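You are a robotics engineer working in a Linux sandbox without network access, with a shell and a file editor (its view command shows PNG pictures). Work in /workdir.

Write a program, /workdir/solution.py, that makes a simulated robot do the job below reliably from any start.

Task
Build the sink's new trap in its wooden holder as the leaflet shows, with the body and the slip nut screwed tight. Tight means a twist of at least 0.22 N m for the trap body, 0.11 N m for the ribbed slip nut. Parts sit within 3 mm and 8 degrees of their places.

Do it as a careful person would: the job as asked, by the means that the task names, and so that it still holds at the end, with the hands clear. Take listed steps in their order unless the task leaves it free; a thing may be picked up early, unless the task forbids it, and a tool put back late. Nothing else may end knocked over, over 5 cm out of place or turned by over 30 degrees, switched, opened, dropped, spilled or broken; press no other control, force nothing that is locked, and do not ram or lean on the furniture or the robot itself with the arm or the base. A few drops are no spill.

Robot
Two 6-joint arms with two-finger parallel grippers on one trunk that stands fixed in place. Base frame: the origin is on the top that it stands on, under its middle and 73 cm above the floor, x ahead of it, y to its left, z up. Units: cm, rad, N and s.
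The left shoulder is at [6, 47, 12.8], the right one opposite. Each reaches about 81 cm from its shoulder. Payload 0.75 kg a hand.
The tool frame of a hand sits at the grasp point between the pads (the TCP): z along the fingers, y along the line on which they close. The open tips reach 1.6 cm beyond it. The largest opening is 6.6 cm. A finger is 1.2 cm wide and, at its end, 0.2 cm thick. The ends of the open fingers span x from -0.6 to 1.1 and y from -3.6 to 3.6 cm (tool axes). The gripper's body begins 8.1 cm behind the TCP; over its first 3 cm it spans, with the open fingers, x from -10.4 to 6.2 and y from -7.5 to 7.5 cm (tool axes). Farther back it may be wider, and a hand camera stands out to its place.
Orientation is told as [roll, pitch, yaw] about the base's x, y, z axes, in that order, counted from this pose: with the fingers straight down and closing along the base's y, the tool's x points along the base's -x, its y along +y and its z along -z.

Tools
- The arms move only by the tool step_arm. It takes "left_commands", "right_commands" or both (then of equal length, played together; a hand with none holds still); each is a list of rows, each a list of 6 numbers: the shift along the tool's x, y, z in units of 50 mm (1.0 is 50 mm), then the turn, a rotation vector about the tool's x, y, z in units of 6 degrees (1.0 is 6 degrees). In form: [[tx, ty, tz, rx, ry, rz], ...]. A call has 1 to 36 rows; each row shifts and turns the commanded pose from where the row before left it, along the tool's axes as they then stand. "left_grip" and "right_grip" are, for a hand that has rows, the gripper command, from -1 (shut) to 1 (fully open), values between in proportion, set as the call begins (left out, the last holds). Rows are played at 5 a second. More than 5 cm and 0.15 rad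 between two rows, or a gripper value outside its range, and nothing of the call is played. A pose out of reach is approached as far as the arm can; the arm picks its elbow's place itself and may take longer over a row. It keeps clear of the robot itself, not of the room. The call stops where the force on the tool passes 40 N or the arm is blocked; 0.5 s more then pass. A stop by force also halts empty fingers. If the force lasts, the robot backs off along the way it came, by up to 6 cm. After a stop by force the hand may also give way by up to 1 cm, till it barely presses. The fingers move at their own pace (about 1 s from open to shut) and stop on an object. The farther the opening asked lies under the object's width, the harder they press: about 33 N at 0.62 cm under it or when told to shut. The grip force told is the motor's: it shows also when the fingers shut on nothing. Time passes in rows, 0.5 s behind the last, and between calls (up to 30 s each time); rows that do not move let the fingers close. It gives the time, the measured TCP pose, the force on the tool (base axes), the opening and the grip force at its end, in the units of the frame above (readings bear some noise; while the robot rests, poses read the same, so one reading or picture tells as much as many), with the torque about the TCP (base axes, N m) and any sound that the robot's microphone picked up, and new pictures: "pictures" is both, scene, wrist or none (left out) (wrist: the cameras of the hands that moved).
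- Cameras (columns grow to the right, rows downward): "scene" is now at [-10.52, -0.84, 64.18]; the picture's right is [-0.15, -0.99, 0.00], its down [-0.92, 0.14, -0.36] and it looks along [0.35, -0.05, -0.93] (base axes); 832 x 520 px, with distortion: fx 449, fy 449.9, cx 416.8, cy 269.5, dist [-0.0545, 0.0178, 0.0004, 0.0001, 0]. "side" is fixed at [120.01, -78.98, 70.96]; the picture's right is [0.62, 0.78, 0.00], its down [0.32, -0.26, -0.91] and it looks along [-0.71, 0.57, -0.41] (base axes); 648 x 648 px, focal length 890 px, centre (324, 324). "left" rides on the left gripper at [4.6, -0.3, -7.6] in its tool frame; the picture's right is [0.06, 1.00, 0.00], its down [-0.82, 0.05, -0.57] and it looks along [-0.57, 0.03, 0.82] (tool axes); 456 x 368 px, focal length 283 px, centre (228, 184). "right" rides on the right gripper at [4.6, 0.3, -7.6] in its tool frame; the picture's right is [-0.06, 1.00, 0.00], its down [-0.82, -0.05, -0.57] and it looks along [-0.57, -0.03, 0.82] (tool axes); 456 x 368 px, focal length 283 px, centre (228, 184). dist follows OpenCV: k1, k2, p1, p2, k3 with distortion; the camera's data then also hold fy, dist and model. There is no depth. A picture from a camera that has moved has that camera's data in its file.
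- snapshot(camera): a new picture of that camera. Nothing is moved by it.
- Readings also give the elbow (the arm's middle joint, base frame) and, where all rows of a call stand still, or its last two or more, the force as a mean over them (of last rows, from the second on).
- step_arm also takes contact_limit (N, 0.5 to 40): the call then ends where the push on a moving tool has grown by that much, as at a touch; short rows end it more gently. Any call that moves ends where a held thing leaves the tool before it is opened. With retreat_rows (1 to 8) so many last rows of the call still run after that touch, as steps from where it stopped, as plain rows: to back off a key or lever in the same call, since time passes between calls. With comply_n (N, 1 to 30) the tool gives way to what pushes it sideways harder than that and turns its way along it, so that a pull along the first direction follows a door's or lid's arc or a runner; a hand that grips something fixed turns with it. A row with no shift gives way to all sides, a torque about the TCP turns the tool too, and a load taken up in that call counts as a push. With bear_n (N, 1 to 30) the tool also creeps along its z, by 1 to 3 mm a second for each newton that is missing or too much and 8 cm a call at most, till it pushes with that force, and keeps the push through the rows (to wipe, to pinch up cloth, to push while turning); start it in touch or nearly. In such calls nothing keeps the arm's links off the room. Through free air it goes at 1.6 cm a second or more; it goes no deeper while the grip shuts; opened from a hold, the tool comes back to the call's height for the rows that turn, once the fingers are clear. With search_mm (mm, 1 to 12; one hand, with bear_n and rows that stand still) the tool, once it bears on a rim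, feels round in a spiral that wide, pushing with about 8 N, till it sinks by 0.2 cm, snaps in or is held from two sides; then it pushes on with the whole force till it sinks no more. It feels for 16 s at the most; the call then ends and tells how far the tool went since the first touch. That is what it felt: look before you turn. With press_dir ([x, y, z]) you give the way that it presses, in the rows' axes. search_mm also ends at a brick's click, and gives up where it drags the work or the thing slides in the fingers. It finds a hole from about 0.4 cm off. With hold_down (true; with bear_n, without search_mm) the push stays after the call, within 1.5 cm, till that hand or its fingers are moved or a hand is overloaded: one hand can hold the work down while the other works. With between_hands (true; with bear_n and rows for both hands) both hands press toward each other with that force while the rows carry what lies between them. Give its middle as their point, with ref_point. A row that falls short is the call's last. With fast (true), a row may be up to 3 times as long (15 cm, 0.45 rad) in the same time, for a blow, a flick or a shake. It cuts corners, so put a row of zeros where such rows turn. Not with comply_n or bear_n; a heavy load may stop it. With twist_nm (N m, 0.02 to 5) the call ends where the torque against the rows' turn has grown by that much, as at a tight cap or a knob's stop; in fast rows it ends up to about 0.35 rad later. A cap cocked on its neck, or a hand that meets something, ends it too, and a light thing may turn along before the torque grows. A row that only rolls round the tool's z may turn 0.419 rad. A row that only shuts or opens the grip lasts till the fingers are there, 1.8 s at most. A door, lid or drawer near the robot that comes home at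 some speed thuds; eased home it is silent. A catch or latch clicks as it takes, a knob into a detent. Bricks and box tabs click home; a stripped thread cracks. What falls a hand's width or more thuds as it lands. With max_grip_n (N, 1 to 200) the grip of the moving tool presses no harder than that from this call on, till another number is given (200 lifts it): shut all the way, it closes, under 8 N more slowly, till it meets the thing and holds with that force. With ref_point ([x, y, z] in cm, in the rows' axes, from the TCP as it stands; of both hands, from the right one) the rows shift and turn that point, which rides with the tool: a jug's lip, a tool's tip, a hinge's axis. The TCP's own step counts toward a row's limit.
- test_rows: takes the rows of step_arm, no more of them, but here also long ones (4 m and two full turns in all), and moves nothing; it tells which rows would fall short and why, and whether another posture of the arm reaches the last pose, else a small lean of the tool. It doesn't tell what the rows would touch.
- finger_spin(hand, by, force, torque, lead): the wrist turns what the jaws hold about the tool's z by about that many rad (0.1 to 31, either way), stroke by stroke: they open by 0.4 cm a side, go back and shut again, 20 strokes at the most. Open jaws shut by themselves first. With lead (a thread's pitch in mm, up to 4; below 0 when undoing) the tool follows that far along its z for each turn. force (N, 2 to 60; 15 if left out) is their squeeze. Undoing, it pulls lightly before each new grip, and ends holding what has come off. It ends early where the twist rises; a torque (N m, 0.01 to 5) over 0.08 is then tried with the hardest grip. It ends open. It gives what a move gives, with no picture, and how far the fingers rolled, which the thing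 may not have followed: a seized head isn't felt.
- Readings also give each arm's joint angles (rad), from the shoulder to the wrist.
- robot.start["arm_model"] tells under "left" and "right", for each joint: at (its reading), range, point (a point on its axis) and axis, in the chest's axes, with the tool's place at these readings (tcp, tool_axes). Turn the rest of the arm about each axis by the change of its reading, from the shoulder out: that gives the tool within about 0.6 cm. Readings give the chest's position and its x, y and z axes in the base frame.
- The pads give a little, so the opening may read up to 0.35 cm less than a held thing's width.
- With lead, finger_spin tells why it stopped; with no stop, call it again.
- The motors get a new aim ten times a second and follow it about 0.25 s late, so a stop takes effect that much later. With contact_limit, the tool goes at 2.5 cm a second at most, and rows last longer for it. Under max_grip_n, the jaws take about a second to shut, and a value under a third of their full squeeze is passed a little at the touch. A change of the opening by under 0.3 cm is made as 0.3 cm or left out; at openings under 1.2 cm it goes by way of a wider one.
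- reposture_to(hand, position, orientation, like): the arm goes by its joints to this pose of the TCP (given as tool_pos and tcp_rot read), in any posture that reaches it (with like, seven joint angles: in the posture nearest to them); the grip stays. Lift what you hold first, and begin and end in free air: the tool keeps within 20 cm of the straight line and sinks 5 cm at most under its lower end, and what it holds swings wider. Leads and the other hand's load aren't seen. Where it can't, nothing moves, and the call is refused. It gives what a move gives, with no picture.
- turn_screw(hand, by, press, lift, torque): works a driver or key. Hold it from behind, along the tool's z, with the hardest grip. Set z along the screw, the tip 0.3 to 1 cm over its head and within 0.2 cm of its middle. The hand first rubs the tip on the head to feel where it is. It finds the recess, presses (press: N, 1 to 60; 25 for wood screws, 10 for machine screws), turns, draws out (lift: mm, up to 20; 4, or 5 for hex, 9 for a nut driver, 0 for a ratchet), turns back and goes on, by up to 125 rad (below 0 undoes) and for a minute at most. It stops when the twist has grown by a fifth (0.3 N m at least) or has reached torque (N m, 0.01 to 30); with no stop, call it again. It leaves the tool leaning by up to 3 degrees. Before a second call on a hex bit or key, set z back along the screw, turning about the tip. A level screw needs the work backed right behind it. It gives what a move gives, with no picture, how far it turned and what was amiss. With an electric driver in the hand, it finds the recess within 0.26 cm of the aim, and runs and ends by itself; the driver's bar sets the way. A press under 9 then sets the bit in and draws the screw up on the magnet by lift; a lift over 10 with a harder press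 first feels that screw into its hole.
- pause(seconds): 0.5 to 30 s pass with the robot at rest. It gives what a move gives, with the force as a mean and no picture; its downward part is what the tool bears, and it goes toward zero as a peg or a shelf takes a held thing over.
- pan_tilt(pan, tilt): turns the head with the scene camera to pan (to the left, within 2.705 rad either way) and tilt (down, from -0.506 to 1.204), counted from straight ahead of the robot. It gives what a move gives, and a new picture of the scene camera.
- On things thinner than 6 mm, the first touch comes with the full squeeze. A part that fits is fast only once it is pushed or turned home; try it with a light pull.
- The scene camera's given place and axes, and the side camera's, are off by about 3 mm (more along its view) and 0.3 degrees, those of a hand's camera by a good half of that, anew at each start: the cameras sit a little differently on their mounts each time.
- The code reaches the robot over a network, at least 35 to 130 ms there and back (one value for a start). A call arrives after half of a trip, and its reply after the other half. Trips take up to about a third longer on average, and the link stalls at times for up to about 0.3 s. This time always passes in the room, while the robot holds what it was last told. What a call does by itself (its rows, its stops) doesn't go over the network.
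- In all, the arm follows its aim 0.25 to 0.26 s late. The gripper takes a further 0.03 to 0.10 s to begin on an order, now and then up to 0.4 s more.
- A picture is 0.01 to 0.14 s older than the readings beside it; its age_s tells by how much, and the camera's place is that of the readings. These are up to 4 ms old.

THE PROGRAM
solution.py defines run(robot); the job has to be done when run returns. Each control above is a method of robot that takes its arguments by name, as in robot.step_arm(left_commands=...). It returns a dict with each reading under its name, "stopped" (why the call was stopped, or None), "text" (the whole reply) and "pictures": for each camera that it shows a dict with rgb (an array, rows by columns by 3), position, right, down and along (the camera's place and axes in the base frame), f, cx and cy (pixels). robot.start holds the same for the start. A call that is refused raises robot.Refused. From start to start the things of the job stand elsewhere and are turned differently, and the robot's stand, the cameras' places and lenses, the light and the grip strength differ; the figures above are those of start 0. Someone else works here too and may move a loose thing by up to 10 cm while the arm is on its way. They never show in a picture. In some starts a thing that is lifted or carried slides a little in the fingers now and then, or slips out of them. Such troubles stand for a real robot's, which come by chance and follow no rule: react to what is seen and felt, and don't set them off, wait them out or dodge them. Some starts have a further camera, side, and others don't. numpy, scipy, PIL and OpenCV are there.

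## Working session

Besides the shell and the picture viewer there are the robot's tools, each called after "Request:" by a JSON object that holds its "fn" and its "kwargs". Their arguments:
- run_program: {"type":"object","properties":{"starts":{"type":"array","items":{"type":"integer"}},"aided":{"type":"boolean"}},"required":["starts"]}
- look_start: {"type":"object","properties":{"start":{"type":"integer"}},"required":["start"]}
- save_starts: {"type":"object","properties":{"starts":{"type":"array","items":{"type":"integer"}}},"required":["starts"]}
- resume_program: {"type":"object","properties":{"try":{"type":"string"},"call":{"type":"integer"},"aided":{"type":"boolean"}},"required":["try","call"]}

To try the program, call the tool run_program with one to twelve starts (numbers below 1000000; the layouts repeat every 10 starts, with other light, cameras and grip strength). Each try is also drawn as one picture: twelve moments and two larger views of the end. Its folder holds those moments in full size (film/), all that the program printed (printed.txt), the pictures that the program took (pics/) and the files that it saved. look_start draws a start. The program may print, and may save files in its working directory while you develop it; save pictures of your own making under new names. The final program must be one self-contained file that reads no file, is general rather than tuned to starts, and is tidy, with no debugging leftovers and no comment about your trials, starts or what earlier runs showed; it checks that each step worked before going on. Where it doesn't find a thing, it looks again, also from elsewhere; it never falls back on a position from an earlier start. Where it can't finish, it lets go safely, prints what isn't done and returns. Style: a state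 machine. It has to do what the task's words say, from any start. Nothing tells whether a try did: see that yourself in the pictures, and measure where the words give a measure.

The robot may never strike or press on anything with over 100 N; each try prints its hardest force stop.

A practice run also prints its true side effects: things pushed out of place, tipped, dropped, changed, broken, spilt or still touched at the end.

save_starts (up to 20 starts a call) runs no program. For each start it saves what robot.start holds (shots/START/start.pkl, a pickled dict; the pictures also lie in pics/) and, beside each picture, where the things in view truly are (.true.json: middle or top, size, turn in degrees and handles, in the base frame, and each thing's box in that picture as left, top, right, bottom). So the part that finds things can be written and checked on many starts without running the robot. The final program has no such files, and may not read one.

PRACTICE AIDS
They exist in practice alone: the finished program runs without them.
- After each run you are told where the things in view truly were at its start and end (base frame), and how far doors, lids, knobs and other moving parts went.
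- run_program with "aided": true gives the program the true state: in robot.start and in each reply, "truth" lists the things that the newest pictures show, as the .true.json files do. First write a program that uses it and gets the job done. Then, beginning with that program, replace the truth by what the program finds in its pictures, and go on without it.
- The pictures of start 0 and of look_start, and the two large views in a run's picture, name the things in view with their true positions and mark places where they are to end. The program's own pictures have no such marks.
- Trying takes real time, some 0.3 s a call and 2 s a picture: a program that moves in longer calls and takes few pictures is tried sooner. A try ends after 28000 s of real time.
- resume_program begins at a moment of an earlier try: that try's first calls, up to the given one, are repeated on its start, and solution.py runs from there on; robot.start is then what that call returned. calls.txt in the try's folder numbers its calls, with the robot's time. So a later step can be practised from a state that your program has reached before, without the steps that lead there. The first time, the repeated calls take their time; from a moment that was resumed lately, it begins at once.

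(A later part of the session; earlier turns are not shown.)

```bash
cd /workdir/dev; cat s10_geom.py s20_parts.py
```

```text
import collections
import contextlib
import copy
import itertools
import math

import cv2
import numpy as np
from scipy.linalg import block_diag
from scipy.spatial import ConvexHull
from scipy.spatial.transform import Rotation

# ---------------------------------------------------------------- geometry
# Lengths are in cm, angles in rad; a pose is a 4 x 4 matrix.

UP = np.array([0.0, 0.0, 1.0])
FINGERS_DOWN = np.diag([-1.0, 1.0, -1.0])


def pose(position=(0.0, 0.0, 0.0), axes=None):
    out = np.eye(4)
    out[:3, 3] = position
    if axes is not None:
        out[:3, :3] = axes
    return out


def turn(vector):
    return Rotation.from_rotvec(vector).as_matrix()


def turn_vector(axes):
    return Rotation.from_matrix(axes).as_rotvec()


def about_z(angle):
    return turn(UP * angle)


def inverse(frame):
    return pose(-frame[:3, :3].T @ frame[:3, 3], frame[:3, :3].T)


def carry(frame, points):
    return np.asarray(points, float) @ frame[:3, :3].T + frame[:3, 3]


def nudged(frame, twist):
    """The frame shifted by twist[:3] and turned about its own origin by twist[3:]."""
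    return pose(frame[:3, 3] + twist[:3], turn(twist[3:]) @ frame[:3, :3])


def twist_between(first, second):
    return np.r_[second[:3, 3] - first[:3, 3], turn_vector(second[:3, :3] @ first[:3, :3].T)]


def wrap(angle, period=2 * math.pi):
    return (angle + period / 2) % period - period / 2


def norm(vector):
    return float(np.linalg.norm(vector))


def unit(vectors):
    return vectors / np.maximum(np.linalg.norm(vectors, axis=-1, keepdims=True), 1e-9)


def heading(frame):
    return math.atan2(frame[1, 0], frame[0, 0])


def lean(frame):
    return math.acos(min(1.0, abs(frame[2, 2])))


def turn_onto(first, second):
    """The least rotation that lays one direction on another."""
    axis = np.cross(first, second)
    return turn(unit(axis) * math.atan2(norm(axis), float(first @ second)))


def lever(arm):
    """Turns a twist about one point into the twist about a point that lies this far from it."""
    out = np.eye(6)
    out[:3, 3:] = np.cross(np.eye(3), arm).T
    return out


def spread(level=0.0, height=0.0, tilt=0.0, yaw=0.0):
    """The covariance of a twist with these standard deviations."""
    return np.diag(np.array([level, level, height, tilt, tilt, yaw]) ** 2 + 1e-10)


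def raised(frame, height):
    return pose(frame[:3, 3] + UP * height, frame[:3, :3])


def distance(planes, points):
    """How far points lie outside a convex block, given by its planes; below zero inside."""
    return (points @ planes[:, :-1].T + planes[:, -1]).max(-1)


def circle(count, start=0.0):
    angles = start + np.arange(count) * 2 * math.pi / count
    return np.c_[np.cos(angles), np.sin(angles), np.zeros(count)]


# ---------------------------------------------------------------- shapes
# A piece gives points on its edges with their tangents, and tells which points it hides from an eye.
# Its bulk lies within its convex blocks, which are spanned by its corners.

SKIN = 0.03
ROOMY = 4.0


def planes_round(points):
    return np.unique(np.round(ConvexHull(points).equations, 5), axis=0)


class Round:
    """A turned piece about z: circular edges (r, z), outlined walls (r, z0, z1), tubes (r_in, r_out, z0, z1)."""

    def __init__(self, rims=(), walls=(), tubes=(), frame=None):
        self.rims, self.walls, self.tubes = rims, walls, tubes
        self.frame = np.eye(4) if frame is None else frame
        rings = [circle(12) * outer * 1.02 + UP * height
                 for _, outer, low, high in tubes for height in np.linspace(low, high, 2 + int((high - low) / 2.5))]
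        self.corners = carry(self.frame, np.reshape(rings, (-1, 3)))
        self.blocks = [planes_round(self.corners)] if tubes else []

    def edges(self, eye, step):
        eye = carry(inverse(self.frame), eye)
        points, tangents = [np.zeros((0, 3))], [np.zeros((0, 3))]
        for radius, height in self.rims:
            out = circle(max(12, int(2 * math.pi * round(radius, 1) / step)))
            points.append(out * radius + UP * height)
            tangents.append(np.cross(UP, out))
        reach, bearing = math.hypot(eye[0], eye[1]), math.atan2(eye[1], eye[0])
        for radius, low, high in self.walls:
            if reach > 1.15 * radius:
                count = max(2, int(round(high - low, 1) / step))
                heights = low + (high - low) * (np.arange(count) + 0.5) / count
                for side in (-1, 1):
                    foot = circle(1, bearing + side * math.acos(radius / reach)) * radius
                    points.append(foot + heights[:, None] * UP)
                    tangents.append(np.tile(UP, (count, 1)))
        return carry(self.frame, np.vstack(points)), np.vstack(tangents) @ self.frame[:3, :3].T

    def hides(self, points, eye):
        back = inverse(self.frame)
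        points = carry(back, points)
        ray = carry(back, eye) - points
        rise = np.where(np.abs(ray[:, 2]) < 1e-6, 1e-6, ray[:, 2])
        nearest = -(points[:, :2] * ray[:, :2]).sum(1) / np.maximum((ray[:, :2] ** 2).sum(1), 1e-9)
        hidden = np.zeros(len(points), bool)

        def reach(share):
            return np.hypot(points[:, 0] + share * ray[:, 0], points[:, 1] + share * ray[:, 1])

        for inner, outer, low, high in self.tubes:
            a, b = (low + SKIN - points[:, 2]) / rise, (high - SKIN - points[:, 2]) / rise
            first, last = np.maximum(np.minimum(a, b), 0.0), np.minimum(np.maximum(a, b), 1.0)
            hidden |= ((first < last) & (reach(np.clip(nearest, first, last)) < outer - SKIN)
                       & (np.maximum(reach(first), reach(last)) > inner + SKIN))
        return hidden


class Flat:
    """A piece with straight edges (pairs of points) and convex blocks (their corners)."""

    def __init__(self, lines=(), blocks=()):
        self.lines = [np.array(line, float) for line in lines]
        self.corners = np.vstack([np.zeros((0, 3))] + list(blocks))
        self.blocks = [planes_round(block) for block in blocks]

    def edges(self, eye, step):
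        points, tangents = [np.zeros((0, 3))], [np.zeros((0, 3))]
        for first, last in self.lines:
            count = max(2, int(round(norm(last - first), 1) / step))
            points.append(first + (last - first) * ((np.arange(count) + 0.5) / count)[:, None])
            tangents.append(np.tile(unit(last - first), (count, 1)))
        return np.vstack(points), np.vstack(tangents)

    def hides(self, points, eye):
        hidden = np.zeros(len(points), bool)
        for planes in self.blocks:
            start = points @ planes[:, :3].T + planes[:, 3] + SKIN
            slope = (eye - points) @ planes[:, :3].T
            share = -start / np.where(np.abs(slope) < 1e-9, 1e-9, slope)
            first = np.where(slope <= -1e-9, share, 0.0).max(1).clip(0.0)
            last = np.where(slope > -1e-9, share, 1.0).min(1).clip(None, 1.0)
            hidden |= first < last
        return hidden


def loop(corners):
    return [(corners[i], corners[(i + 1) % len(corners)]) for i in range(len(corners))]


def hexagon(across_flats, height, start=0.0):
    return circle(6, start) * across_flats / math.sqrt(3) + UP * height


def oblong(length, width, height):
    return np.array([(x * length / 2, y * width / 2, height) for x, y in ((1, 1), (-1, 1), (-1, -1), (1, -1))])


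def prism(lower, upper):
    return Flat(loop(lower) + loop(upper) + list(zip(lower, upper)), [np.vstack([lower, upper])])


class Body:
    """A shape (a list of pieces) at a pose; doubt is the covariance of that pose, as a twist."""

    def __init__(self, name, pieces, frame, doubt=None):
        self.name, self.pieces, self.frame = name, pieces, frame
        self.doubt = spread() if doubt is None else doubt
        self.corners = np.vstack([piece.corners for piece in pieces])
        self.radius = np.linalg.norm(self.corners, axis=1).max(initial=0.0)
        self.support, self.seen = 0.0, 0

    def edges(self, eye, step):
        eye = carry(inverse(self.frame), eye)
        found = [piece.edges(eye, step) for piece in self.pieces]
        return np.vstack([points for points, _ in found]), np.vstack([tangents for _, tangents in found])

    def hides(self, points, eye):
        back = inverse(self.frame)
        points, eye = carry(back, points), carry(back, eye)
        hidden = np.linalg.norm(np.cross(unit(points - eye), eye), axis=1) < self.radius
        if hidden.any():
            hidden[hidden] = np.any([piece.hides(points[hidden], eye) for piece in self.pieces], axis=0)
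        return hidden

    def clearance(self, points):
        """How far the nearest of these points is from it, about."""
        points = carry(inverse(self.frame), points)
        points = points[np.linalg.norm(points, axis=1) < self.radius + ROOMY]
        return min(distance(planes, points).min(initial=ROOMY) for piece in self.pieces for planes in piece.blocks)


# ---------------------------------------------------------------- the things


def cup_shape():
    lower, upper = hexagon(4.0, 0.1, math.pi / 6), hexagon(4.0, 1.55, math.pi / 6)
    return [Round(rims=[(2.105, 6.0), (2.45, 6.0), (2.9, 4.6), (2.9, 2.4)], walls=[(2.9, 2.4, 4.6)],
                  tubes=[(2.105, 2.45, 4.5, 6.0), (2.105, 2.9, 2.4, 4.6), (0, 2.55, 2.0, 2.5), (0, 2.2, 1.55, 2.1)]),
            Flat(loop(lower) + list(zip(lower, upper)), [np.vstack([lower, upper])])]


def seal_shape():
    return [Round(rims=[(2.49, 0.31), (2.91, 0.31), (2.49, 0.09), (2.91, 0.09)], tubes=[(2.49, 2.91, 0.09, 0.31)])]


def body_shape():
    return [Round(rims=[(1.645, 6.7), (2.055, 6.8), (2.9, 4.3), (2.9, 0.0), (2.6, 4.6)], walls=[(2.9, 0.0, 4.3)],
                  tubes=[(1.75, 2.055, 6.0, 6.8), (1.645, 2.055, 4.3, 6.7), (1.3, 2.9, 0.0, 4.3), (1.3, 2.6, 0.0, 4.6)]),
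            Round(rims=[(1.29, 5.41)], walls=[(1.29, 2.9, 5.41)], tubes=[(0, 1.29, 2.0, 5.41)],
                  frame=pose((0, 0, 2.72), turn([0, math.pi / 2, 0])))]


def pipe_shape():
    return [Round(rims=[(1.335, 7.5), (1.5, 7.5), (1.6, 0.1)], walls=[(1.6, 0.1, 7.4)],
                  tubes=[(1.335, 1.5, 0.0, 7.5), (1.335, 1.6, 0.1, 7.4)])]


def washer_shape():
    return [Round(rims=[(1.65, 0.72), (2.03, 0.8), (2.03, 0.0), (1.65, 0.08)],
                  tubes=[(1.65, 2.03, 0.08, 0.72), (1.74, 2.03, 0.0, 0.8)])]


def nut_shape():
    return [Round(rims=[(1.655, 2.4), (2.4, 2.4), (2.6, 2.2), (2.6, 0.0)], walls=[(2.6, 0.0, 2.2)],
                  tubes=[(1.655, 2.4, 0.0, 2.4), (1.7, 2.57, 0.0, 2.2)])]


def fitting_shape():
    return [Round(rims=[(2.735, 3.89), (2.0, 3.71), (1.27, 0.0), (1.87, 1.55)], walls=[(1.27, 0.0, 1.55), (1.87, 1.55, 2.9)],
                  tubes=[(0, 1.27, 0.0, 1.65), (0, 1.87, 1.55, 3.6), (0, 2.3, 3.25, 3.6), (0, 2.735, 3.6, 3.71)])]


def holder_shape():
    start = math.pi / 2
    foot, top = hexagon(8.41, 0.56, start), hexagon(8.41, 2.02, start)
    floor, throat, mouth = hexagon(4.14, 0.56, start), hexagon(4.14, 1.78, start), hexagon(4.48, 2.02, start)
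    under, plate = oblong(14.92, 11.44, 0.0), oblong(14.92, 11.44, 0.56)
    rings = (foot, top, floor, throat, mouth)
    sides = [np.array([ring[j] for ring in rings for j in (i, (i + 1) % 6)]) for i in range(6)]
    lines = [line for ring in rings + (under, plate) for line in loop(ring)]
    screws = [Round(rims=[(0.45, 0.6)], frame=pose(spot)) for spot in oblong(12.58, 9.1, 0.0)]
    return [Flat(lines, [np.vstack([under, plate])] + sides)] + screws


def leaflet_shape():
    """It leans back along x from its bottom edge."""
    return [Flat(blocks=[[(x, y, z) for x, z in ((0, 0), (19.3, 0), (13.5, 26.5), (19.3, 26.5)) for y in (-21, 21)]])]


def post(foot, top, radius):
    return np.vstack([circle(10) * radius + end for end in (foot, top)])


def finger_shape(opening):
    """Both fingers in the tool's frame, a little too fat, with the edges that the hand's camera sees."""
    lines, blocks = [], []
    for side in (-1, 1):
        pad = opening / 2
        lines += [[(0.756, side * pad, 1.6), (-0.05, side * pad, 1.6)],
                  [(-0.15, side * pad, 1.6), (-0.677, side * pad, -1.5)],
                  [(0.856, side * (pad + 0.15), 1.6), (1.298, side * (pad + 1.577), -1.0)]]
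        blocks.append([(x, side * (pad + y), z) for z, xs, ys in ((1.7, (-0.25, 0.96), (-0.08, 0.35)),
                                                                  (-5.0, (-1.4, 2.1), (-0.08, 4.0)))
                       for x in xs for y in ys])
    return Flat(lines), Flat(blocks=blocks)


PAD = np.array([0.3, 0.0, 1.2])


def hand_points(opening):
    """Points all over the hand, in the tool's frame."""
    fingers = [(x * (1 + 0.16 * back) + 0.35, side * (opening / 2 + y * (0.3 + 0.5 * min(back, 7.0))), 1.6 - back)
               for back in np.arange(0.0, 9.0, 1.2) for x in (-0.55, 0.55) for y in (0, 1) for side in (-1, 1)]
    x, y = (grid.ravel() for grid in np.meshgrid(np.linspace(-10.4, 6.2, 9), np.linspace(-7.5, 7.5, 9)))
    cross = (np.abs(y) < 4) | (np.abs(x) < 3)
    body = [np.c_[x, y, np.full(len(x), -back)][cross] for back in (7.5, 11.0, 15.0)]
    return np.vstack([fingers] + body + [circle(10) * 4.5 - UP * back for back in (19.0, 23.0)])


SHAPES = {"holder": holder_shape(), "rest": [prism(oblong(2.75, 8.47, 0.0), oblong(2.75, 8.47, 1.2))],
          "cup": cup_shape(), "seal": seal_shape(), "body": body_shape(), "pipe": pipe_shape(),
          "washer": washer_shape(), "nut": nut_shape(), "fitting": fitting_shape(),
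          "leaflet": leaflet_shape(),
          "pole": [Flat(blocks=[post((0, 0, 0), (0, 0, 4), 5.2), post((0, 0, 4), (-0.5, 0, 11), 3.8),
                                post((-0.8, 0, 11), (-13.5, 0, 50), 2.0)])],
          "arm foot": [Flat(blocks=[post((0, 0, 0), (0, 0, 1.5), 11.0), post((0, 0, 0), (0, 0, 16), 6.5),
                                    post((-14, 0, 0), (-10, 0, 7), 7.0)])]}

# grip: the tool's height over the part's foot; force: of that grip; width: the least opening that holds it.
# on: the part that guides it. The foot's height over the table: mouth where it meets that part, lands where it
# comes to rest, home at the end. twist: what tight means, in N m.
# least: the share of its edges that a true sighting finds at the least.
Part = collections.namedtuple("Part", "colour height grip force width on mouth lands home twist least")
PARTS = {"cup": Part("pale", 6.0, 6.0, 200, 3.6, "holder", 2.02, 0.56, 0.56, 0.0, 0.5),
         "seal": Part("dark", 0.4, 1.45, 200, 0.12, "cup", 6.75, 6.6, 5.16, 0.0, 0.45),
         "body": Part("pale", 6.8, 6.8, 200, 2.8, "cup", 6.56, 6.25, 5.6, 0.22, 0.5),
         "pipe": Part("pale", 7.5, 6.5, 200, 1.9, "body", 12.4, 10.2, 10.2, 0.0, 0.45),
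         "washer": Part("red", 0.8, 1.75, 5, 2.8, "pipe", 17.7, 12.4, 12.4, 0.0, 0.42),
         "nut": Part("pale", 2.4, 2.2, 200, 3.8, "pipe", 17.7, 12.1, 11.17, 0.11, 0.48),
         "fitting": Part("pale", 3.9, 4.15, 200, 2.8, "pipe", 17.7, 16.1, 16.1, 0.0, 0.45)}

# The tilts at which a part that has fallen over comes to rest, each with where along its axis it is then gripped.
ON_SIDE, UPSIDE_DOWN = math.pi / 2, math.pi
FALLS = {"cup": {1.2: 3.5, ON_SIDE: 3.5, UPSIDE_DOWN: 3.5}, "seal": {}, "body": {ON_SIDE: 6.0, UPSIDE_DOWN: 0.5},
         "pipe": {ON_SIDE: 3.75}, "washer": {ON_SIDE: 0.4}, "nut": {ON_SIDE: 1.1, UPSIDE_DOWN: 1.1},
         "fitting": {1.19: 3.75, UPSIDE_DOWN: 2.0}}
TWO_ENDED = ("pipe", "washer")
SPOUT_DOWN = 1.26
THREAD_LEAD = 0.29
SEAL_WALL = 2.65
REST_HEIGHT = 1.2


def sighted(body):
    return body.support >= (PARTS[body.name].least if body.name in PARTS else 0.45)


def apart(first, second):
    return norm(first.frame[:3, 3] - second.frame[:3, 3])


def tilt_of(frame):
    return math.acos(np.clip(frame[2, 2], -1.0, 1.0))


def fallen(body):
    return bool(FALLS[body.name]) and tilt_of(body.frame) > 0.6


def resting(name, axes):
    """The pose of a part, so turned, that rests on the table with its middle over the origin."""
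    lowest = 0.0 if axes[2, 2] > 0.999 else (Body(name, SHAPES[name], pose()).corners @ axes[2]).min()
    return pose(np.r_[-axes[:2, 2] * PARTS[name].height / 2, -lowest], axes)


def ways_to_rest(name, tilts):
    """For each way in which a part may rest at these tilts, its poses about the origin."""
    ways = [[pose(UP * REST_HEIGHT)]] if name == "seal" else []
    for tilt in tilts:
        on_end = abs(math.sin(tilt)) < 0.1
        yaws = [0.0] if on_end and name != "body" else np.arange(24) * math.pi / 12
        for spin in (-SPOUT_DOWN, SPOUT_DOWN) if name == "body" and not on_end else (0.0,):
            ways.append([resting(name, about_z(yaw) @ turn([0, tilt, 0]) @ about_z(spin)) for yaw in yaws])
    return ways
```

```bash
cd /workdir/dev; cat s30_view.py s35_fit.py
```

```text
# ---------------------------------------------------------------- pictures


class View:
    """A picture with its camera; frame holds the picture's right, down and along as columns.

    doubt is the covariance of that frame, and riders are bodies, in the camera's frame, that block its sight.
    """

    def __init__(self, picture):
        left, _, right = np.linalg.svd(np.array([picture["right"], picture["down"], picture["along"]], float).T)
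        self.frame = pose(picture["position"], left @ right)
        self.focal = np.array([picture["f"], picture.get("fy", picture["f"])])
        self.centre = np.array([picture["cx"], picture["cy"]]) - 0.5
        self.dist = np.array(picture.get("dist", np.zeros(5)), float)
        self.rgb = np.asarray(picture["rgb"], np.float32)
        self.size = np.array(self.rgb.shape[1::-1])
        self.smooth = cv2.GaussianBlur(self.rgb, (0, 0), 0.6)
        self.light = cv2.GaussianBlur(255 * (self.rgb / 255) ** 2.2, (0, 0), 0.6)
        self.slopes = None
        self.doubt = spread()
        self.riders = []

    @property
    def eye(self):
        return self.frame[:3, 3]

    def project(self, points):
        local = (points - self.eye) @ self.frame[:3, :3]
        flat = (local[..., :2] / np.maximum(local[..., 2:], 1e-3)).clip(-1.6, 1.6)
        if self.dist.any():
            k1, k2, p1, p2, k3 = self.dist
            x, y = flat[..., 0], flat[..., 1]
            rr = x * x + y * y
            gain = 1 + rr * (k1 + rr * (k2 + rr * k3))
            flat = np.stack([x * gain + 2 * p1 * x * y + p2 * (rr + 2 * x * x),
                             y * gain + p1 * (rr + 2 * y * y) + 2 * p2 * x * y], -1)
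        return flat * self.focal + self.centre

    def shows(self, points, border=3.0):
        pixels = self.project(points)
        return (((points - self.eye) @ self.frame[:3, 2] > 1.0)
                & (pixels > border).all(-1) & (pixels < self.size - 1 - border).all(-1))

    def sees(self, points, bodies=()):
        """Which of these points are in the picture and hidden neither by the bodies nor by the riders."""
        seen = self.shows(points)
        for body in bodies:
            if seen.any():
                seen[seen] = ~body.hides(points[seen], self.eye)
        for rider in self.riders:
            if seen.any():
                seen[seen] = ~rider.hides(carry(inverse(self.frame), points[seen]), np.zeros(3))
        return seen

    def on_level(self, pixels, height):
        """Where the rays through these pixels meet a level plane."""
        matrix = np.array([[self.focal[0], 0, self.centre[0]], [0, self.focal[1], self.centre[1]], [0, 0, 1]])
        flat = cv2.undistortPoints(np.asarray(pixels, np.float64).reshape(-1, 1, 2), matrix, self.dist)[:, 0]
        rays = np.c_[flat, np.ones(len(flat))] @ self.frame[:3, :3].T
        return self.eye + rays * ((height - self.eye[2]) / np.minimum(rays[:, 2], -1e-3))[:, None]

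    @staticmethod
    def sample(image, pixels):
        spots = pixels.reshape(-1, 2).astype(np.float32)
        padded = np.zeros((-(-max(len(spots), 1) // 1024) * 1024, 2), np.float32)
        padded[:len(spots)] = spots
        values = cv2.remap(image, padded.reshape(-1, 1024, 2), None, cv2.INTER_LINEAR, borderMode=cv2.BORDER_REPLICATE)
        return values.reshape((-1,) + image.shape[2:])[:len(spots)].reshape(pixels.shape[:-1] + image.shape[2:])

    def slope_field(self):
        """Edge strength (0 to 1) times the cosine and sine of twice the edge normal's angle, a little spread."""
        if self.slopes is None:
            dx = cv2.Sobel(self.smooth, cv2.CV_32F, 1, 0) / 8
            dy = cv2.Sobel(self.smooth, cv2.CV_32F, 0, 1) / 8
            field = np.dstack([(dx * dx - dy * dy).sum(2), 2 * (dx * dy).sum(2)])
            power = np.linalg.norm(field, axis=2, keepdims=True)
            self.slopes = cv2.GaussianBlur(field / (power + 50.0), (0, 0), 0.8)
        return self.slopes

    def outline(self, body, others=(), spacing=4.0):
        """The body's edge points in sight: points and tangents in its own frame."""
        step = spacing * norm(body.frame[:3, 3] + 2 * body.frame[:3, 2] - self.eye) / self.focal[0]
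        points, tangents = body.edges(self.eye, step)
        world = carry(body.frame, points)
        along = tangents @ body.frame[:3, :3].T
        keep = self.sees(world, [body] + [other for other in others if other is not body])
        keep &= np.abs((unit(world - self.eye) * along).sum(1)) < 0.96
        return points[keep], tangents[keep]

    def trace(self, frame, points, tangents):
        """Pixels and picture normals of edge points given in a body's frame."""
        pixels = self.project(carry(frame, points))
        along = unit(self.project(carry(frame, points + 0.01 * tangents)) - pixels)
        return pixels, np.stack([along[..., 1], -along[..., 0]], -1)

    def match(self, pixels, normals):
        """How well edges of these directions lie at these pixels, as a mean over the last but one axis."""
        field = self.sample(self.slope_field(), pixels)
        fit = (field[..., 0] * (normals[..., 0] ** 2 - normals[..., 1] ** 2)
               + field[..., 1] * 2 * normals[..., 0] * normals[..., 1])
        return (fit * ((pixels > 0) & (pixels < self.size - 1)).all(-1)).mean(-1)

    def find_edges(self, pixels, normals, reach):
        """For each pixel the offset along its normal to the likeliest edge, and that edge's weight."""
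        offsets = np.arange(-reach - 1.5, reach + 1.75, 0.5)
        along = np.stack([-normals[:, 1], normals[:, 0]], -1)
        spots = pixels[:, None] + offsets[None, :, None] * normals[:, None]
        rows = [self.sample(self.light, spots + side * along[:, None]) for side in (-1.2, 0.0, 1.2)]
        profile = sum(rows) / 3
        across = np.linalg.norm(profile[:, 4:] - profile[:, :-4], axis=2) / 2
        sideways = np.linalg.norm(rows[2] - rows[0], axis=2)[:, 2:-2] / 2.4
        before, here, after = across[:, :-2], across[:, 1:-1], across[:, 2:]
        places = offsets[3:-3] + 0.25 * (after - before) / np.maximum(2 * here - before - after, 1e-3)
        gain = 2.2 * ((profile[:, 3:-3].mean(2) + 1.0) / 255) ** 0.545
        strength = here / gain
        weights = strength ** 2 / (strength ** 2 + 25.0)
        weights *= (here >= before) & (here > after) & (strength > 2.0) & (sideways[:, 1:-1] < 0.5 * here + gain)
        best = np.argmax(weights * np.exp(-0.5 * (places.clip(-99, 99) / (0.6 * reach)) ** 2), axis=1)
        index = np.arange(len(pixels))
        return np.where(weights[index, best] > 0, places[index, best], 0.0), weights[index, best]


class Fit:
    """Moves a camera and some bodies, each within its doubt, till the bodies' edges lie on the picture's."""

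    EDGE_NOISE = 0.8

    def __init__(self, view, bodies, others=()):
        self.view, self.others = view, list(bodies) + list(others)
        self.bodies = []
        for body in bodies:
            body.support, body.seen = 0.0, len(view.outline(body, self.others)[0])
            if body.seen >= 8:
                self.bodies.append(body)
        self.movers = [view] + self.bodies
        self.origins = [mover.frame for mover in self.movers]
        self.root = np.linalg.cholesky(block_diag(*[mover.doubt for mover in self.movers]))
        self.state = np.zeros(len(self.root))
        self.information = np.eye(len(self.root))

    def place(self, state):
        self.state = state
        for mover, origin, twist in zip(self.movers, self.origins, (self.root @ state).reshape(-1, 6)):
            mover.frame = nudged(origin, twist)

    def edges(self, spacing):
        """Pixels and normals of all edges in sight, how the pixels go with the state, and whose they are."""
        view, found = self.view, []
        for index, body in enumerate(self.bodies, 1):
            points, tangents = view.outline(body, self.others, spacing)
            pixels, normals = view.trace(body.frame, points, tangents)
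            world = carry(body.frame, points)
            flow = np.stack([view.project(world + 1e-3 * axis) - pixels for axis in np.eye(3)], -1) * 1e3
            slopes = np.zeros((len(points), 2, len(self.root)))
            slopes[..., :6] = -np.concatenate([flow, np.cross((world - view.eye)[:, None], flow)], -1)
            slopes[..., 6 * index:6 * index + 6] = np.concatenate(
                [flow, np.cross((world - body.frame[:3, 3])[:, None], flow)], -1)
            found.append((pixels, normals, slopes @ self.root, np.full(len(points), index)))
        return [np.concatenate(column) for column in zip(*found)]

    def search(self, ways=3, most=40000):
        """Tries a grid along the ways in which the edges are most in doubt; returns the best match."""
        if not self.bodies:
            return 0.0
        pixels, normals, slopes, _ = self.edges(7.0)
        if len(pixels) < 4:
            return 0.0
        across = (slopes * normals[..., None]).sum(1)
        _, sizes, ways_of = np.linalg.svd(across / math.sqrt(len(pixels)), full_matrices=False)
        sizes, ways_of = sizes[:ways], ways_of[:ways]
        counts = np.floor(3 * sizes / 1.1)
        counts = np.floor(counts / max(1.0, (np.prod(2 * counts + 1) / most) ** (1 / ways)))
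        axes = [np.linspace(-3, 3, int(2 * count + 1)) if count else [0.0] for count in counts]
        grid = np.array(list(itertools.product(*axes)))
        flows = (slopes @ ways_of.T).transpose(2, 0, 1).astype(np.float32)
        scores = np.concatenate([self.view.match(pixels + np.tensordot(part, flows, 1), normals)
                                 for part in np.array_split(grid, 1 + len(grid) * len(pixels) // 500000)])
        self.place(self.state + grid[np.argmax(scores - 0.003 * (grid ** 2).sum(1))] @ ways_of)
        return float(scores.max())

    def refine(self, reaches=(4.0, 3.0, 2.0, 1.5, 1.5)):
        """Returns the share of the edges that were found."""
        for reach in reaches if self.bodies else ():
            pixels, normals, slopes, owners = self.edges(4.0)
            if len(pixels) < 4:
                break
            offsets, strengths = self.view.find_edges(pixels, normals, reach)
            across = (slopes * normals[..., None]).sum(1)
            step = np.zeros(len(self.state))
            for _ in range(4):
                misses = offsets - across @ step
                weights = strengths / (1 + (misses / (0.3 * reach)) ** 2) ** 2 / self.EDGE_NOISE ** 2
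                self.information = across.T @ (across * weights[:, None]) + np.eye(len(step))
                step = np.linalg.solve(self.information, across.T @ (weights * offsets) - self.state)
            self.place(self.state + step)
            found = (strengths > 0) & (np.abs(offsets - across @ step) < 0.7)
            for index, body in enumerate(self.bodies, 1):
                body.seen = int((owners == index).sum())
                body.support = float(found[owners == index].sum()) / max(body.seen, 1)
        return sum(body.support * body.seen for body in self.bodies) / max(1, sum(body.seen for body in self.bodies))

    def solve(self):
        self.search()
        return self.refine()

    def keep(self):
        """Takes over the new poses with their doubts, but for the bodies that are not sighted."""
        doubt = self.root @ np.linalg.solve(self.information, self.root.T)
        for index, mover in enumerate(self.movers):
            if mover is self.view or sighted(mover):
                mover.doubt = doubt[6 * index:6 * index + 6, 6 * index:6 * index + 6] + spread()
            else:
                mover.frame = self.origins[index]

    def undo(self):
        self.place(np.zeros(len(self.state)))
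```

```bash
cd /workdir/dev; cat s40_hand.py
```

```text
# ---------------------------------------------------------------- the hands

FULL_OPENING = 6.6
STILL = [0.0] * 6
TURN_WEIGHT = np.array([1.0, 1.0, 1.0, 20.0, 20.0, 20.0])


class Arm:
    """The joint chain of one arm."""

    def __init__(self, start, side):
        model = start["arm_model"][side]
        chest = pose(start["chest position"], np.array(start["chest axes"], float).T)
        self.used = [index for index, axis in enumerate(model["axis"]) if norm(axis) > 0.5]
        self.axes = unit(np.array(model["axis"], float)[self.used] @ chest[:3, :3].T)
        self.points = carry(chest, np.array(model["point"], float)[self.used])
        self.zero = np.array(model["at"], float)[self.used]
        self.tool = chest @ pose(model["tcp"], np.array(model["tool_axes"], float).T)
        self.shoulder = self.points[1]
        self.upper, self.lower = norm(self.points[2] - self.points[1]), norm(self.points[4] - self.points[2])
        self.wrist_to_tool = norm(self.tool[:3, 3] - self.points[4])

    def forward(self, joints):
        """The tool's pose, and its twist for a turn of each joint."""
        frame, axes, points = np.eye(4), [], []
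        for axis, point, angle in zip(self.axes, self.points, joints - self.zero):
            axes.append(frame[:3, :3] @ axis)
            points.append(carry(frame, point))
            rotation = turn(axis * angle)
            frame = frame @ pose(point - rotation @ point, rotation)
        frame = frame @ self.tool
        return frame, np.hstack([np.cross(axes, frame[:3, 3] - points), axes]).T

    def joints_for(self, target):
        joints = self.zero.copy()
        joints[0] += self.axes[0, 2] * wrap(self.bearing(target[:3, 3]) - self.bearing(self.tool[:3, 3]))
        joints[5] += np.sign(self.axes[5, 2]) * (self.roll(target) - self.roll(self.tool))
        for _ in range(30):
            frame, slopes = self.forward(joints)
            slopes, miss = slopes * TURN_WEIGHT[:, None], twist_between(frame, target) * TURN_WEIGHT
            if norm(miss) < 2e-3:
                break
            step = np.linalg.solve(slopes.T @ slopes + 0.5 * np.eye(6), slopes.T @ miss)
            joints += step / max(1.0, 2.5 * np.abs(step).max())
        return joints

    def bent(self, tool, joints, change):
        """Where the tool, which stands at these joint angles, comes to by a change of them."""
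        return tool @ inverse(self.forward(joints)[0]) @ self.forward(joints + change)[0]

    def bearing(self, position):
        return math.atan2(position[1] - self.shoulder[1], position[0] - self.shoulder[0])

    def roll(self, frame):
        """How far the hand is turned from pointing away from the shoulder."""
        return wrap(heading(frame) + math.pi - self.bearing(frame[:3, 3]))

    def upright(self, position, roll):
        return pose(position, about_z(self.bearing(position) + roll) @ FINGERS_DOWN)

    def to_wrist(self, tool):
        return tool[:3, 3] - tool[:3, 2] * self.wrist_to_tool - self.shoulder

    def spare_reach(self, tool):
        return self.upper + self.lower - norm(self.to_wrist(tool))

    def elbow(self, tool):
        """The spot of the table's plane that the elbow is over."""
        wrist = self.to_wrist(tool)
        bend = (self.upper ** 2 + norm(wrist) ** 2 - self.lower ** 2) / (2 * self.upper * norm(wrist))
        rise = math.atan2(wrist[2], norm(wrist[:2])) + math.acos(min(1.0, bend))
        return self.shoulder[:2] + unit(wrist[:2]) * self.upper * math.cos(rise)

    def between(self, first, last, shares):
        """Poses on the straight way between two, with the wrist rolling the way that its joint allows."""
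        rolls = self.roll(first), self.roll(last)
        leans = [turn_vector(self.upright(end[:3, 3], roll)[:3, :3].T @ end[:3, :3])
                 for end, roll in zip((first, last), rolls)]
        return [self.upright(first[:3, 3] * (1 - share) + last[:3, 3] * share, rolls[0] * (1 - share) + rolls[1] * share)
                @ pose(axes=turn(leans[0] * (1 - share) + leans[1] * share)) for share in shares]


class Hand:
    """A hand, with a running estimate of where it truly is.

    The estimate's state: an offset for each joint, a shift of the whole arm, and a twist that holds only near here.
    """

    NEAR_HERE = spread(0.13, 0.13, 0.005, 0.005)
    ASTRAY = block_diag(np.zeros((9, 9)), spread(0.35, 0.3, 0.012, 0.012))
    SLACK = np.array([0.0035, 0.0, 0.005, 0.0, 0.0, 0.0])
    FRICTION = np.array([0.004, 0.0, 0.008, 0.003, 0.002, 0.003])

    def __init__(self, robot, side):
        self.robot, self.side, self.arm = robot, side, Arm(robot.start, side)
        self.error = np.zeros(15)
        self.doubt = block_diag(np.eye(6) * 0.035 ** 2, np.diag([0.3, 0.3, 0.15]) ** 2, self.NEAR_HERE)
        self.held, self.reading, self.calibrated = None, None, False
        self.taken_up, self.droop = np.zeros(6), np.array([0.0, 0.012, -0.008, 0.0, 0.0, 0.0])
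        self.read(robot.start)
        self.aim = self.reading
        self.camera = View(robot.start["pictures"][side])
        self.mount = inverse(self.reading) @ self.camera.frame
        self.free_push = [0.0]

    def read(self, reply):
        side, before = self.side, self.reading
        self.reading = pose(reply[side + "_tool_pos"],
                            Rotation.from_euler("xyz", reply[side + "_tcp_rot"]).as_matrix() @ FINGERS_DOWN)
        self.joints = np.array(reply[side + "_joint angles"], float)[self.arm.used]
        self.opening = reply[side + "_width"]
        self.push, self.twist = reply[side + "_wrist_force"][2], reply[side + "_ft_torque"][2]
        if before is not None:
            moved = twist_between(before, self.reading)
            lasting = np.r_[np.ones(9), np.full(6, math.exp(-(norm(moved[:3]) + 5 * norm(moved[3:])) / 60))]
            self.error *= lasting
            self.doubt *= np.outer(lasting, lasting)
            self.doubt[9:, 9:] += (1 - lasting[-1] ** 2) * self.NEAR_HERE
        return reply

    def extra(self):
        return self.error[9:] + np.r_[self.error[6:9], 0, 0, 0]

    @property
    def pose(self):
        return nudged(self.arm.bent(self.reading, self.joints, self.error[:6]), self.extra())

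    @property
    def load(self):
        """The held part's pose in the room."""
        return self.pose @ self.held.frame

    def reading_for(self, target):
        """What the readings are to tell when the tool truly is at the target."""
        target = nudged(target, -self.extra())
        return self.arm.bent(target, self.arm.joints_for(target), -self.error[:6])

    # ---- seeing

    def picture(self):
        """A new view from the hand's camera, in the tool's frame."""
        view = View(self.robot.snapshot(camera=self.side)["pictures"][self.side])
        view.frame = self.mount
        return view

    def fingers(self):
        return Body("fingers", [finger_shape(self.opening)[1]], np.eye(4))

    def find_mount(self):
        """Tells from the open, empty fingers where the camera sits."""
        view = self.picture()
        view.doubt = spread(0.18, 0.18)
        if Fit(view, [Body("fingers", [finger_shape(self.opening)[0]], np.eye(4))]).solve() < 0.6:
            return False
        self.mount = view.frame
        return True

    def carry_view(self, view, tool):
        """Puts a view of the hand's camera into the room, for this pose of the tool."""
        view.riders = [Body(body.name, body.pieces, inverse(self.mount) @ body.frame)
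                       for body in (self.fingers(), self.held) if body]
        view.frame = tool @ self.mount
        return view

    def set_in_room(self, view):
        """Moves a view from the tool's frame to the room's, and returns how its pose goes with the state."""
        tool = self.pose
        self.carry_view(view, tool)
        slopes = np.hstack([self.arm.forward(self.joints + self.error[:6])[1], np.eye(6, 3), np.eye(6)])
        slopes = lever(view.eye - tool[:3, 3]) @ slopes
        view.doubt = slopes @ self.doubt @ slopes.T + spread(0.01, 0.01, 0.0005, 0.0005)
        return slopes

    def learn(self, view, slopes, prior):
        """Takes over what a fit has found of the camera's pose."""
        gain = self.doubt @ slopes.T @ np.linalg.inv(prior)
        self.doubt -= gain @ (prior - view.doubt) @ gain.T
        self.doubt = (self.doubt + self.doubt.T) / 2
        for _ in range(3):
            self.error += gain @ twist_between(self.pose @ self.mount, view.frame)

    # ---- moving

    def can_go(self, *targets):
        """Asks the robot whether it would get through these poses."""
        aims = [self.aim]
        for target in targets:
            aims += self.arm.between(aims[-1], self.reading_for(target), np.linspace(0.2, 1, 5))
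        reply = self.robot.test_rows(**{self.side + "_commands": self.rows_through(aims[1:])})
        return not reply.get(self.side + " hand would fall short")

    def call(self, rows, opening=None, **options):
        if opening is not None:
            options[self.side + "_grip"] = min(1.0, 2 * opening / FULL_OPENING - 1)
        reply = self.read(self.robot.step_arm(**{self.side + "_commands": rows}, **options))
        if reply["stopped"]:
            self.aim = self.reading
        return reply

    def open(self, opening=FULL_OPENING):
        self.call([STILL] * 4, opening, max_grip_n=200)

    def shut(self, force):
        self.call([STILL] * 6, 0.0, max_grip_n=force)

    def rows_through(self, aims):
        steps = [inverse(before) @ after for before, after in zip([self.aim] + aims, aims)]
        return [np.r_[step[:3, 3] / 5, turn_vector(step[:3, :3]) / math.radians(6)].tolist() for step in steps]

    def play(self, aims, **options):
        """Goes through these commanded poses; returns why it was stopped, if it was."""
        for first in range(0, len(aims), 36):
            part = aims[first:first + 36]
            rows = self.rows_through(part)
            steps = [twist_between(before, after) for before, after in zip([self.aim] + part, part)]
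            self.aim = part[-1]
            stopped = self.call(rows, **options)["stopped"]
            for step in steps[-8:]:
                self.taken_up = np.clip(self.taken_up + self.joint_step(step), -self.SLACK, self.SLACK)
            if stopped:
                return stopped
        return None

    def way(self, first, last, pace):
        """Commanded poses from one to another, easing in and out, at most pace cm apart."""
        coarse = self.arm.between(first, last, np.linspace(0, 1, 9))
        turning = max(norm(twist_between(a, b)[3:]) for a, b in zip(coarse, coarse[1:])) * 8
        count = max(1, math.ceil(1.8 * max(norm(last[:3, 3] - first[:3, 3]) / pace, turning / 0.13)))
        shares = np.arange(1, count + 1) / count
        return self.arm.between(first, last, shares - 0.125 * np.sin(2 * math.pi * shares))

    def lag(self, tool, senses):
        """How far the joints stay behind their command, under the arm's weight and when going these ways."""
        lags = self.droop + self.FRICTION * senses
        lags[1] += norm((tool[:3, 3] - self.arm.shoulder)[:2]) * (0.00024 * senses[1] - 0.0006)
        return lags

    def move(self, *targets, pace=4.5):
        """Takes the tool truly through these poses, with the command ahead of the joints by their lag."""
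        tools = [self.reading]
        for target in targets:
            tools += self.way(tools[-1], self.reading_for(target), pace)
        joints = [self.arm.joints_for(tool) for tool in tools]
        senses, aims = np.zeros(6), [self.aim]
        for tool, before, after in zip(tools[1:], joints, joints[1:]):
            senses = np.clip(senses + (after - before) / 0.002, -1, 1)
            aim = self.arm.bent(tool, after, self.lag(tool, senses))
            step = twist_between(aims[-1], aim)
            count = math.ceil(max(norm(step[:3]) / 4.9, norm(step[3:]) / 0.148, 0.1))
            aims += [nudged(aims[-1], step * row / count) for row in range(1, count + 1)]
        stopped = self.play(aims[1:] + aims[-1:])
        if not stopped:
            self.droop += 0.7 * np.clip(joints[-1] - self.arm.joints_for(self.reading), -0.015, 0.015)
        return stopped

    def joint_step(self, twist):
        slopes = self.arm.forward(self.joints + self.error[:6])[1] * TURN_WEIGHT[:, None]
        return np.linalg.solve(slopes.T @ slopes + 0.05 * np.eye(6), slopes.T @ (twist * TURN_WEIGHT))

    def shift(self, twist, pace=0.35, **options):
        """Moves the tool by a small twist; a joint that has to reverse gets its slack on top."""
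        step = self.joint_step(np.asarray(twist, float))
        step += np.where(np.abs(step) > 0.001, self.SLACK * np.sign(step) - self.taken_up, 0.0)
        return self.play(self.way(self.aim, self.arm.bent(self.aim, self.arm.joints_for(self.aim), step), pace), **options)

    def miss(self, target):
        """The shift that is left to the target, taken at the held part's foot if there is one."""
        foot = self.held.frame if self.held else np.eye(4)
        return (target @ foot - self.pose @ foot)[:3, 3]

    def sink(self, target, step, turning=False):
        """One step down that also puts the tool sideways right. The wrist's joints are too coarse for fine turns."""
        twist = twist_between(self.pose, target)
        if not turning and norm(twist[3:]) < 0.03:
            twist = np.r_[self.miss(target), 0.0, 0.0, 0.0]
        return self.shift(np.r_[0.75 * twist[:2], -step, 0.75 * twist[3:]])

    def extra_push(self):
        """How much harder the hand is pushed up than in a free descent."""
        return self.push - float(np.median(self.free_push[-5:]))

    def lower_to(self, target, within=0.06):
        """Comes straight down to the target in shrinking steps, so that no joint has to reverse on the way.

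        Returns whether the way was free.
        """
        for count in range(12):
            miss = self.miss(target)
            left, lined_up = -miss[2], norm(miss[:2]) < within
            if left < (0.12 if lined_up else -0.1):
                break
            step = 0.6 * left if left > 0.6 or not lined_up else left
            if self.sink(target, min(2.0, max(0.1, step)), turning=left > 0.8) or count and self.extra_push() > 7:
                return False
            self.free_push.append(self.push)
        return True

    def land(self, target, ledges=()):
        """Feels its way down the target's axis till it meets something; returns how high over the target that is.

        It takes short steps at the target and at the heights of the ledges.
        """
        above = -self.miss(target)[2]
        while above > -0.45:
            step = 0.25 if min(abs(above - ledge - 0.1) for ledge in (0.0, *ledges)) < 0.7 else 0.55
            aim = pose(target[:3, 3] + self.axis_of(target) * max(0.0, above - step), target[:3, :3])
            stopped = self.shift([0, 0, -0.15, 0, 0, 0]) if self.extra_push() > 2.5 else self.sink(aim, step)
            before, above = above, -self.miss(target)[2]
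            if stopped or self.extra_push() > (4.5 if before - above < 0.08 else 9.0):
                break
            if self.extra_push() < 1.5:
                self.free_push.append(self.push)
        return above

    def axis_of(self, tool):
        """The way along which the held part comes down to this pose of the tool: its own axis, if it stands."""
        axis = (tool @ self.held.frame)[:3, 2]
        return axis if axis[2] > 0.95 else UP

    def rise(self, height):
        return self.move(raised(self.pose, height), pace=2.5)

    def spin(self, angle):
        """Rolls the free hand fast, clockwise as seen from above."""
        count = max(1, math.ceil(abs(angle) / 0.4))
        return self.play([self.aim @ pose(axes=about_z(angle * row / count)) for row in range(1, count + 1)])

    def roll_by(self, angle, sideways=(0.0, 0.0), down=0.0, speed=0.14, **options):
        """Rolls the hand clockwise, seen from above, at so many rad a row."""
        count = max(1, math.ceil(abs(angle) / speed))
        joints = self.arm.joints_for(self.aim)
        step = self.joint_step(np.r_[sideways, -down, 0.0, 0.0, 0.0])
        step[5] -= angle * np.sign(self.arm.axes[5, 2])
        return self.play([self.arm.bent(self.aim, joints, step * row / count) for row in range(1, count + 1)], **options)
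```

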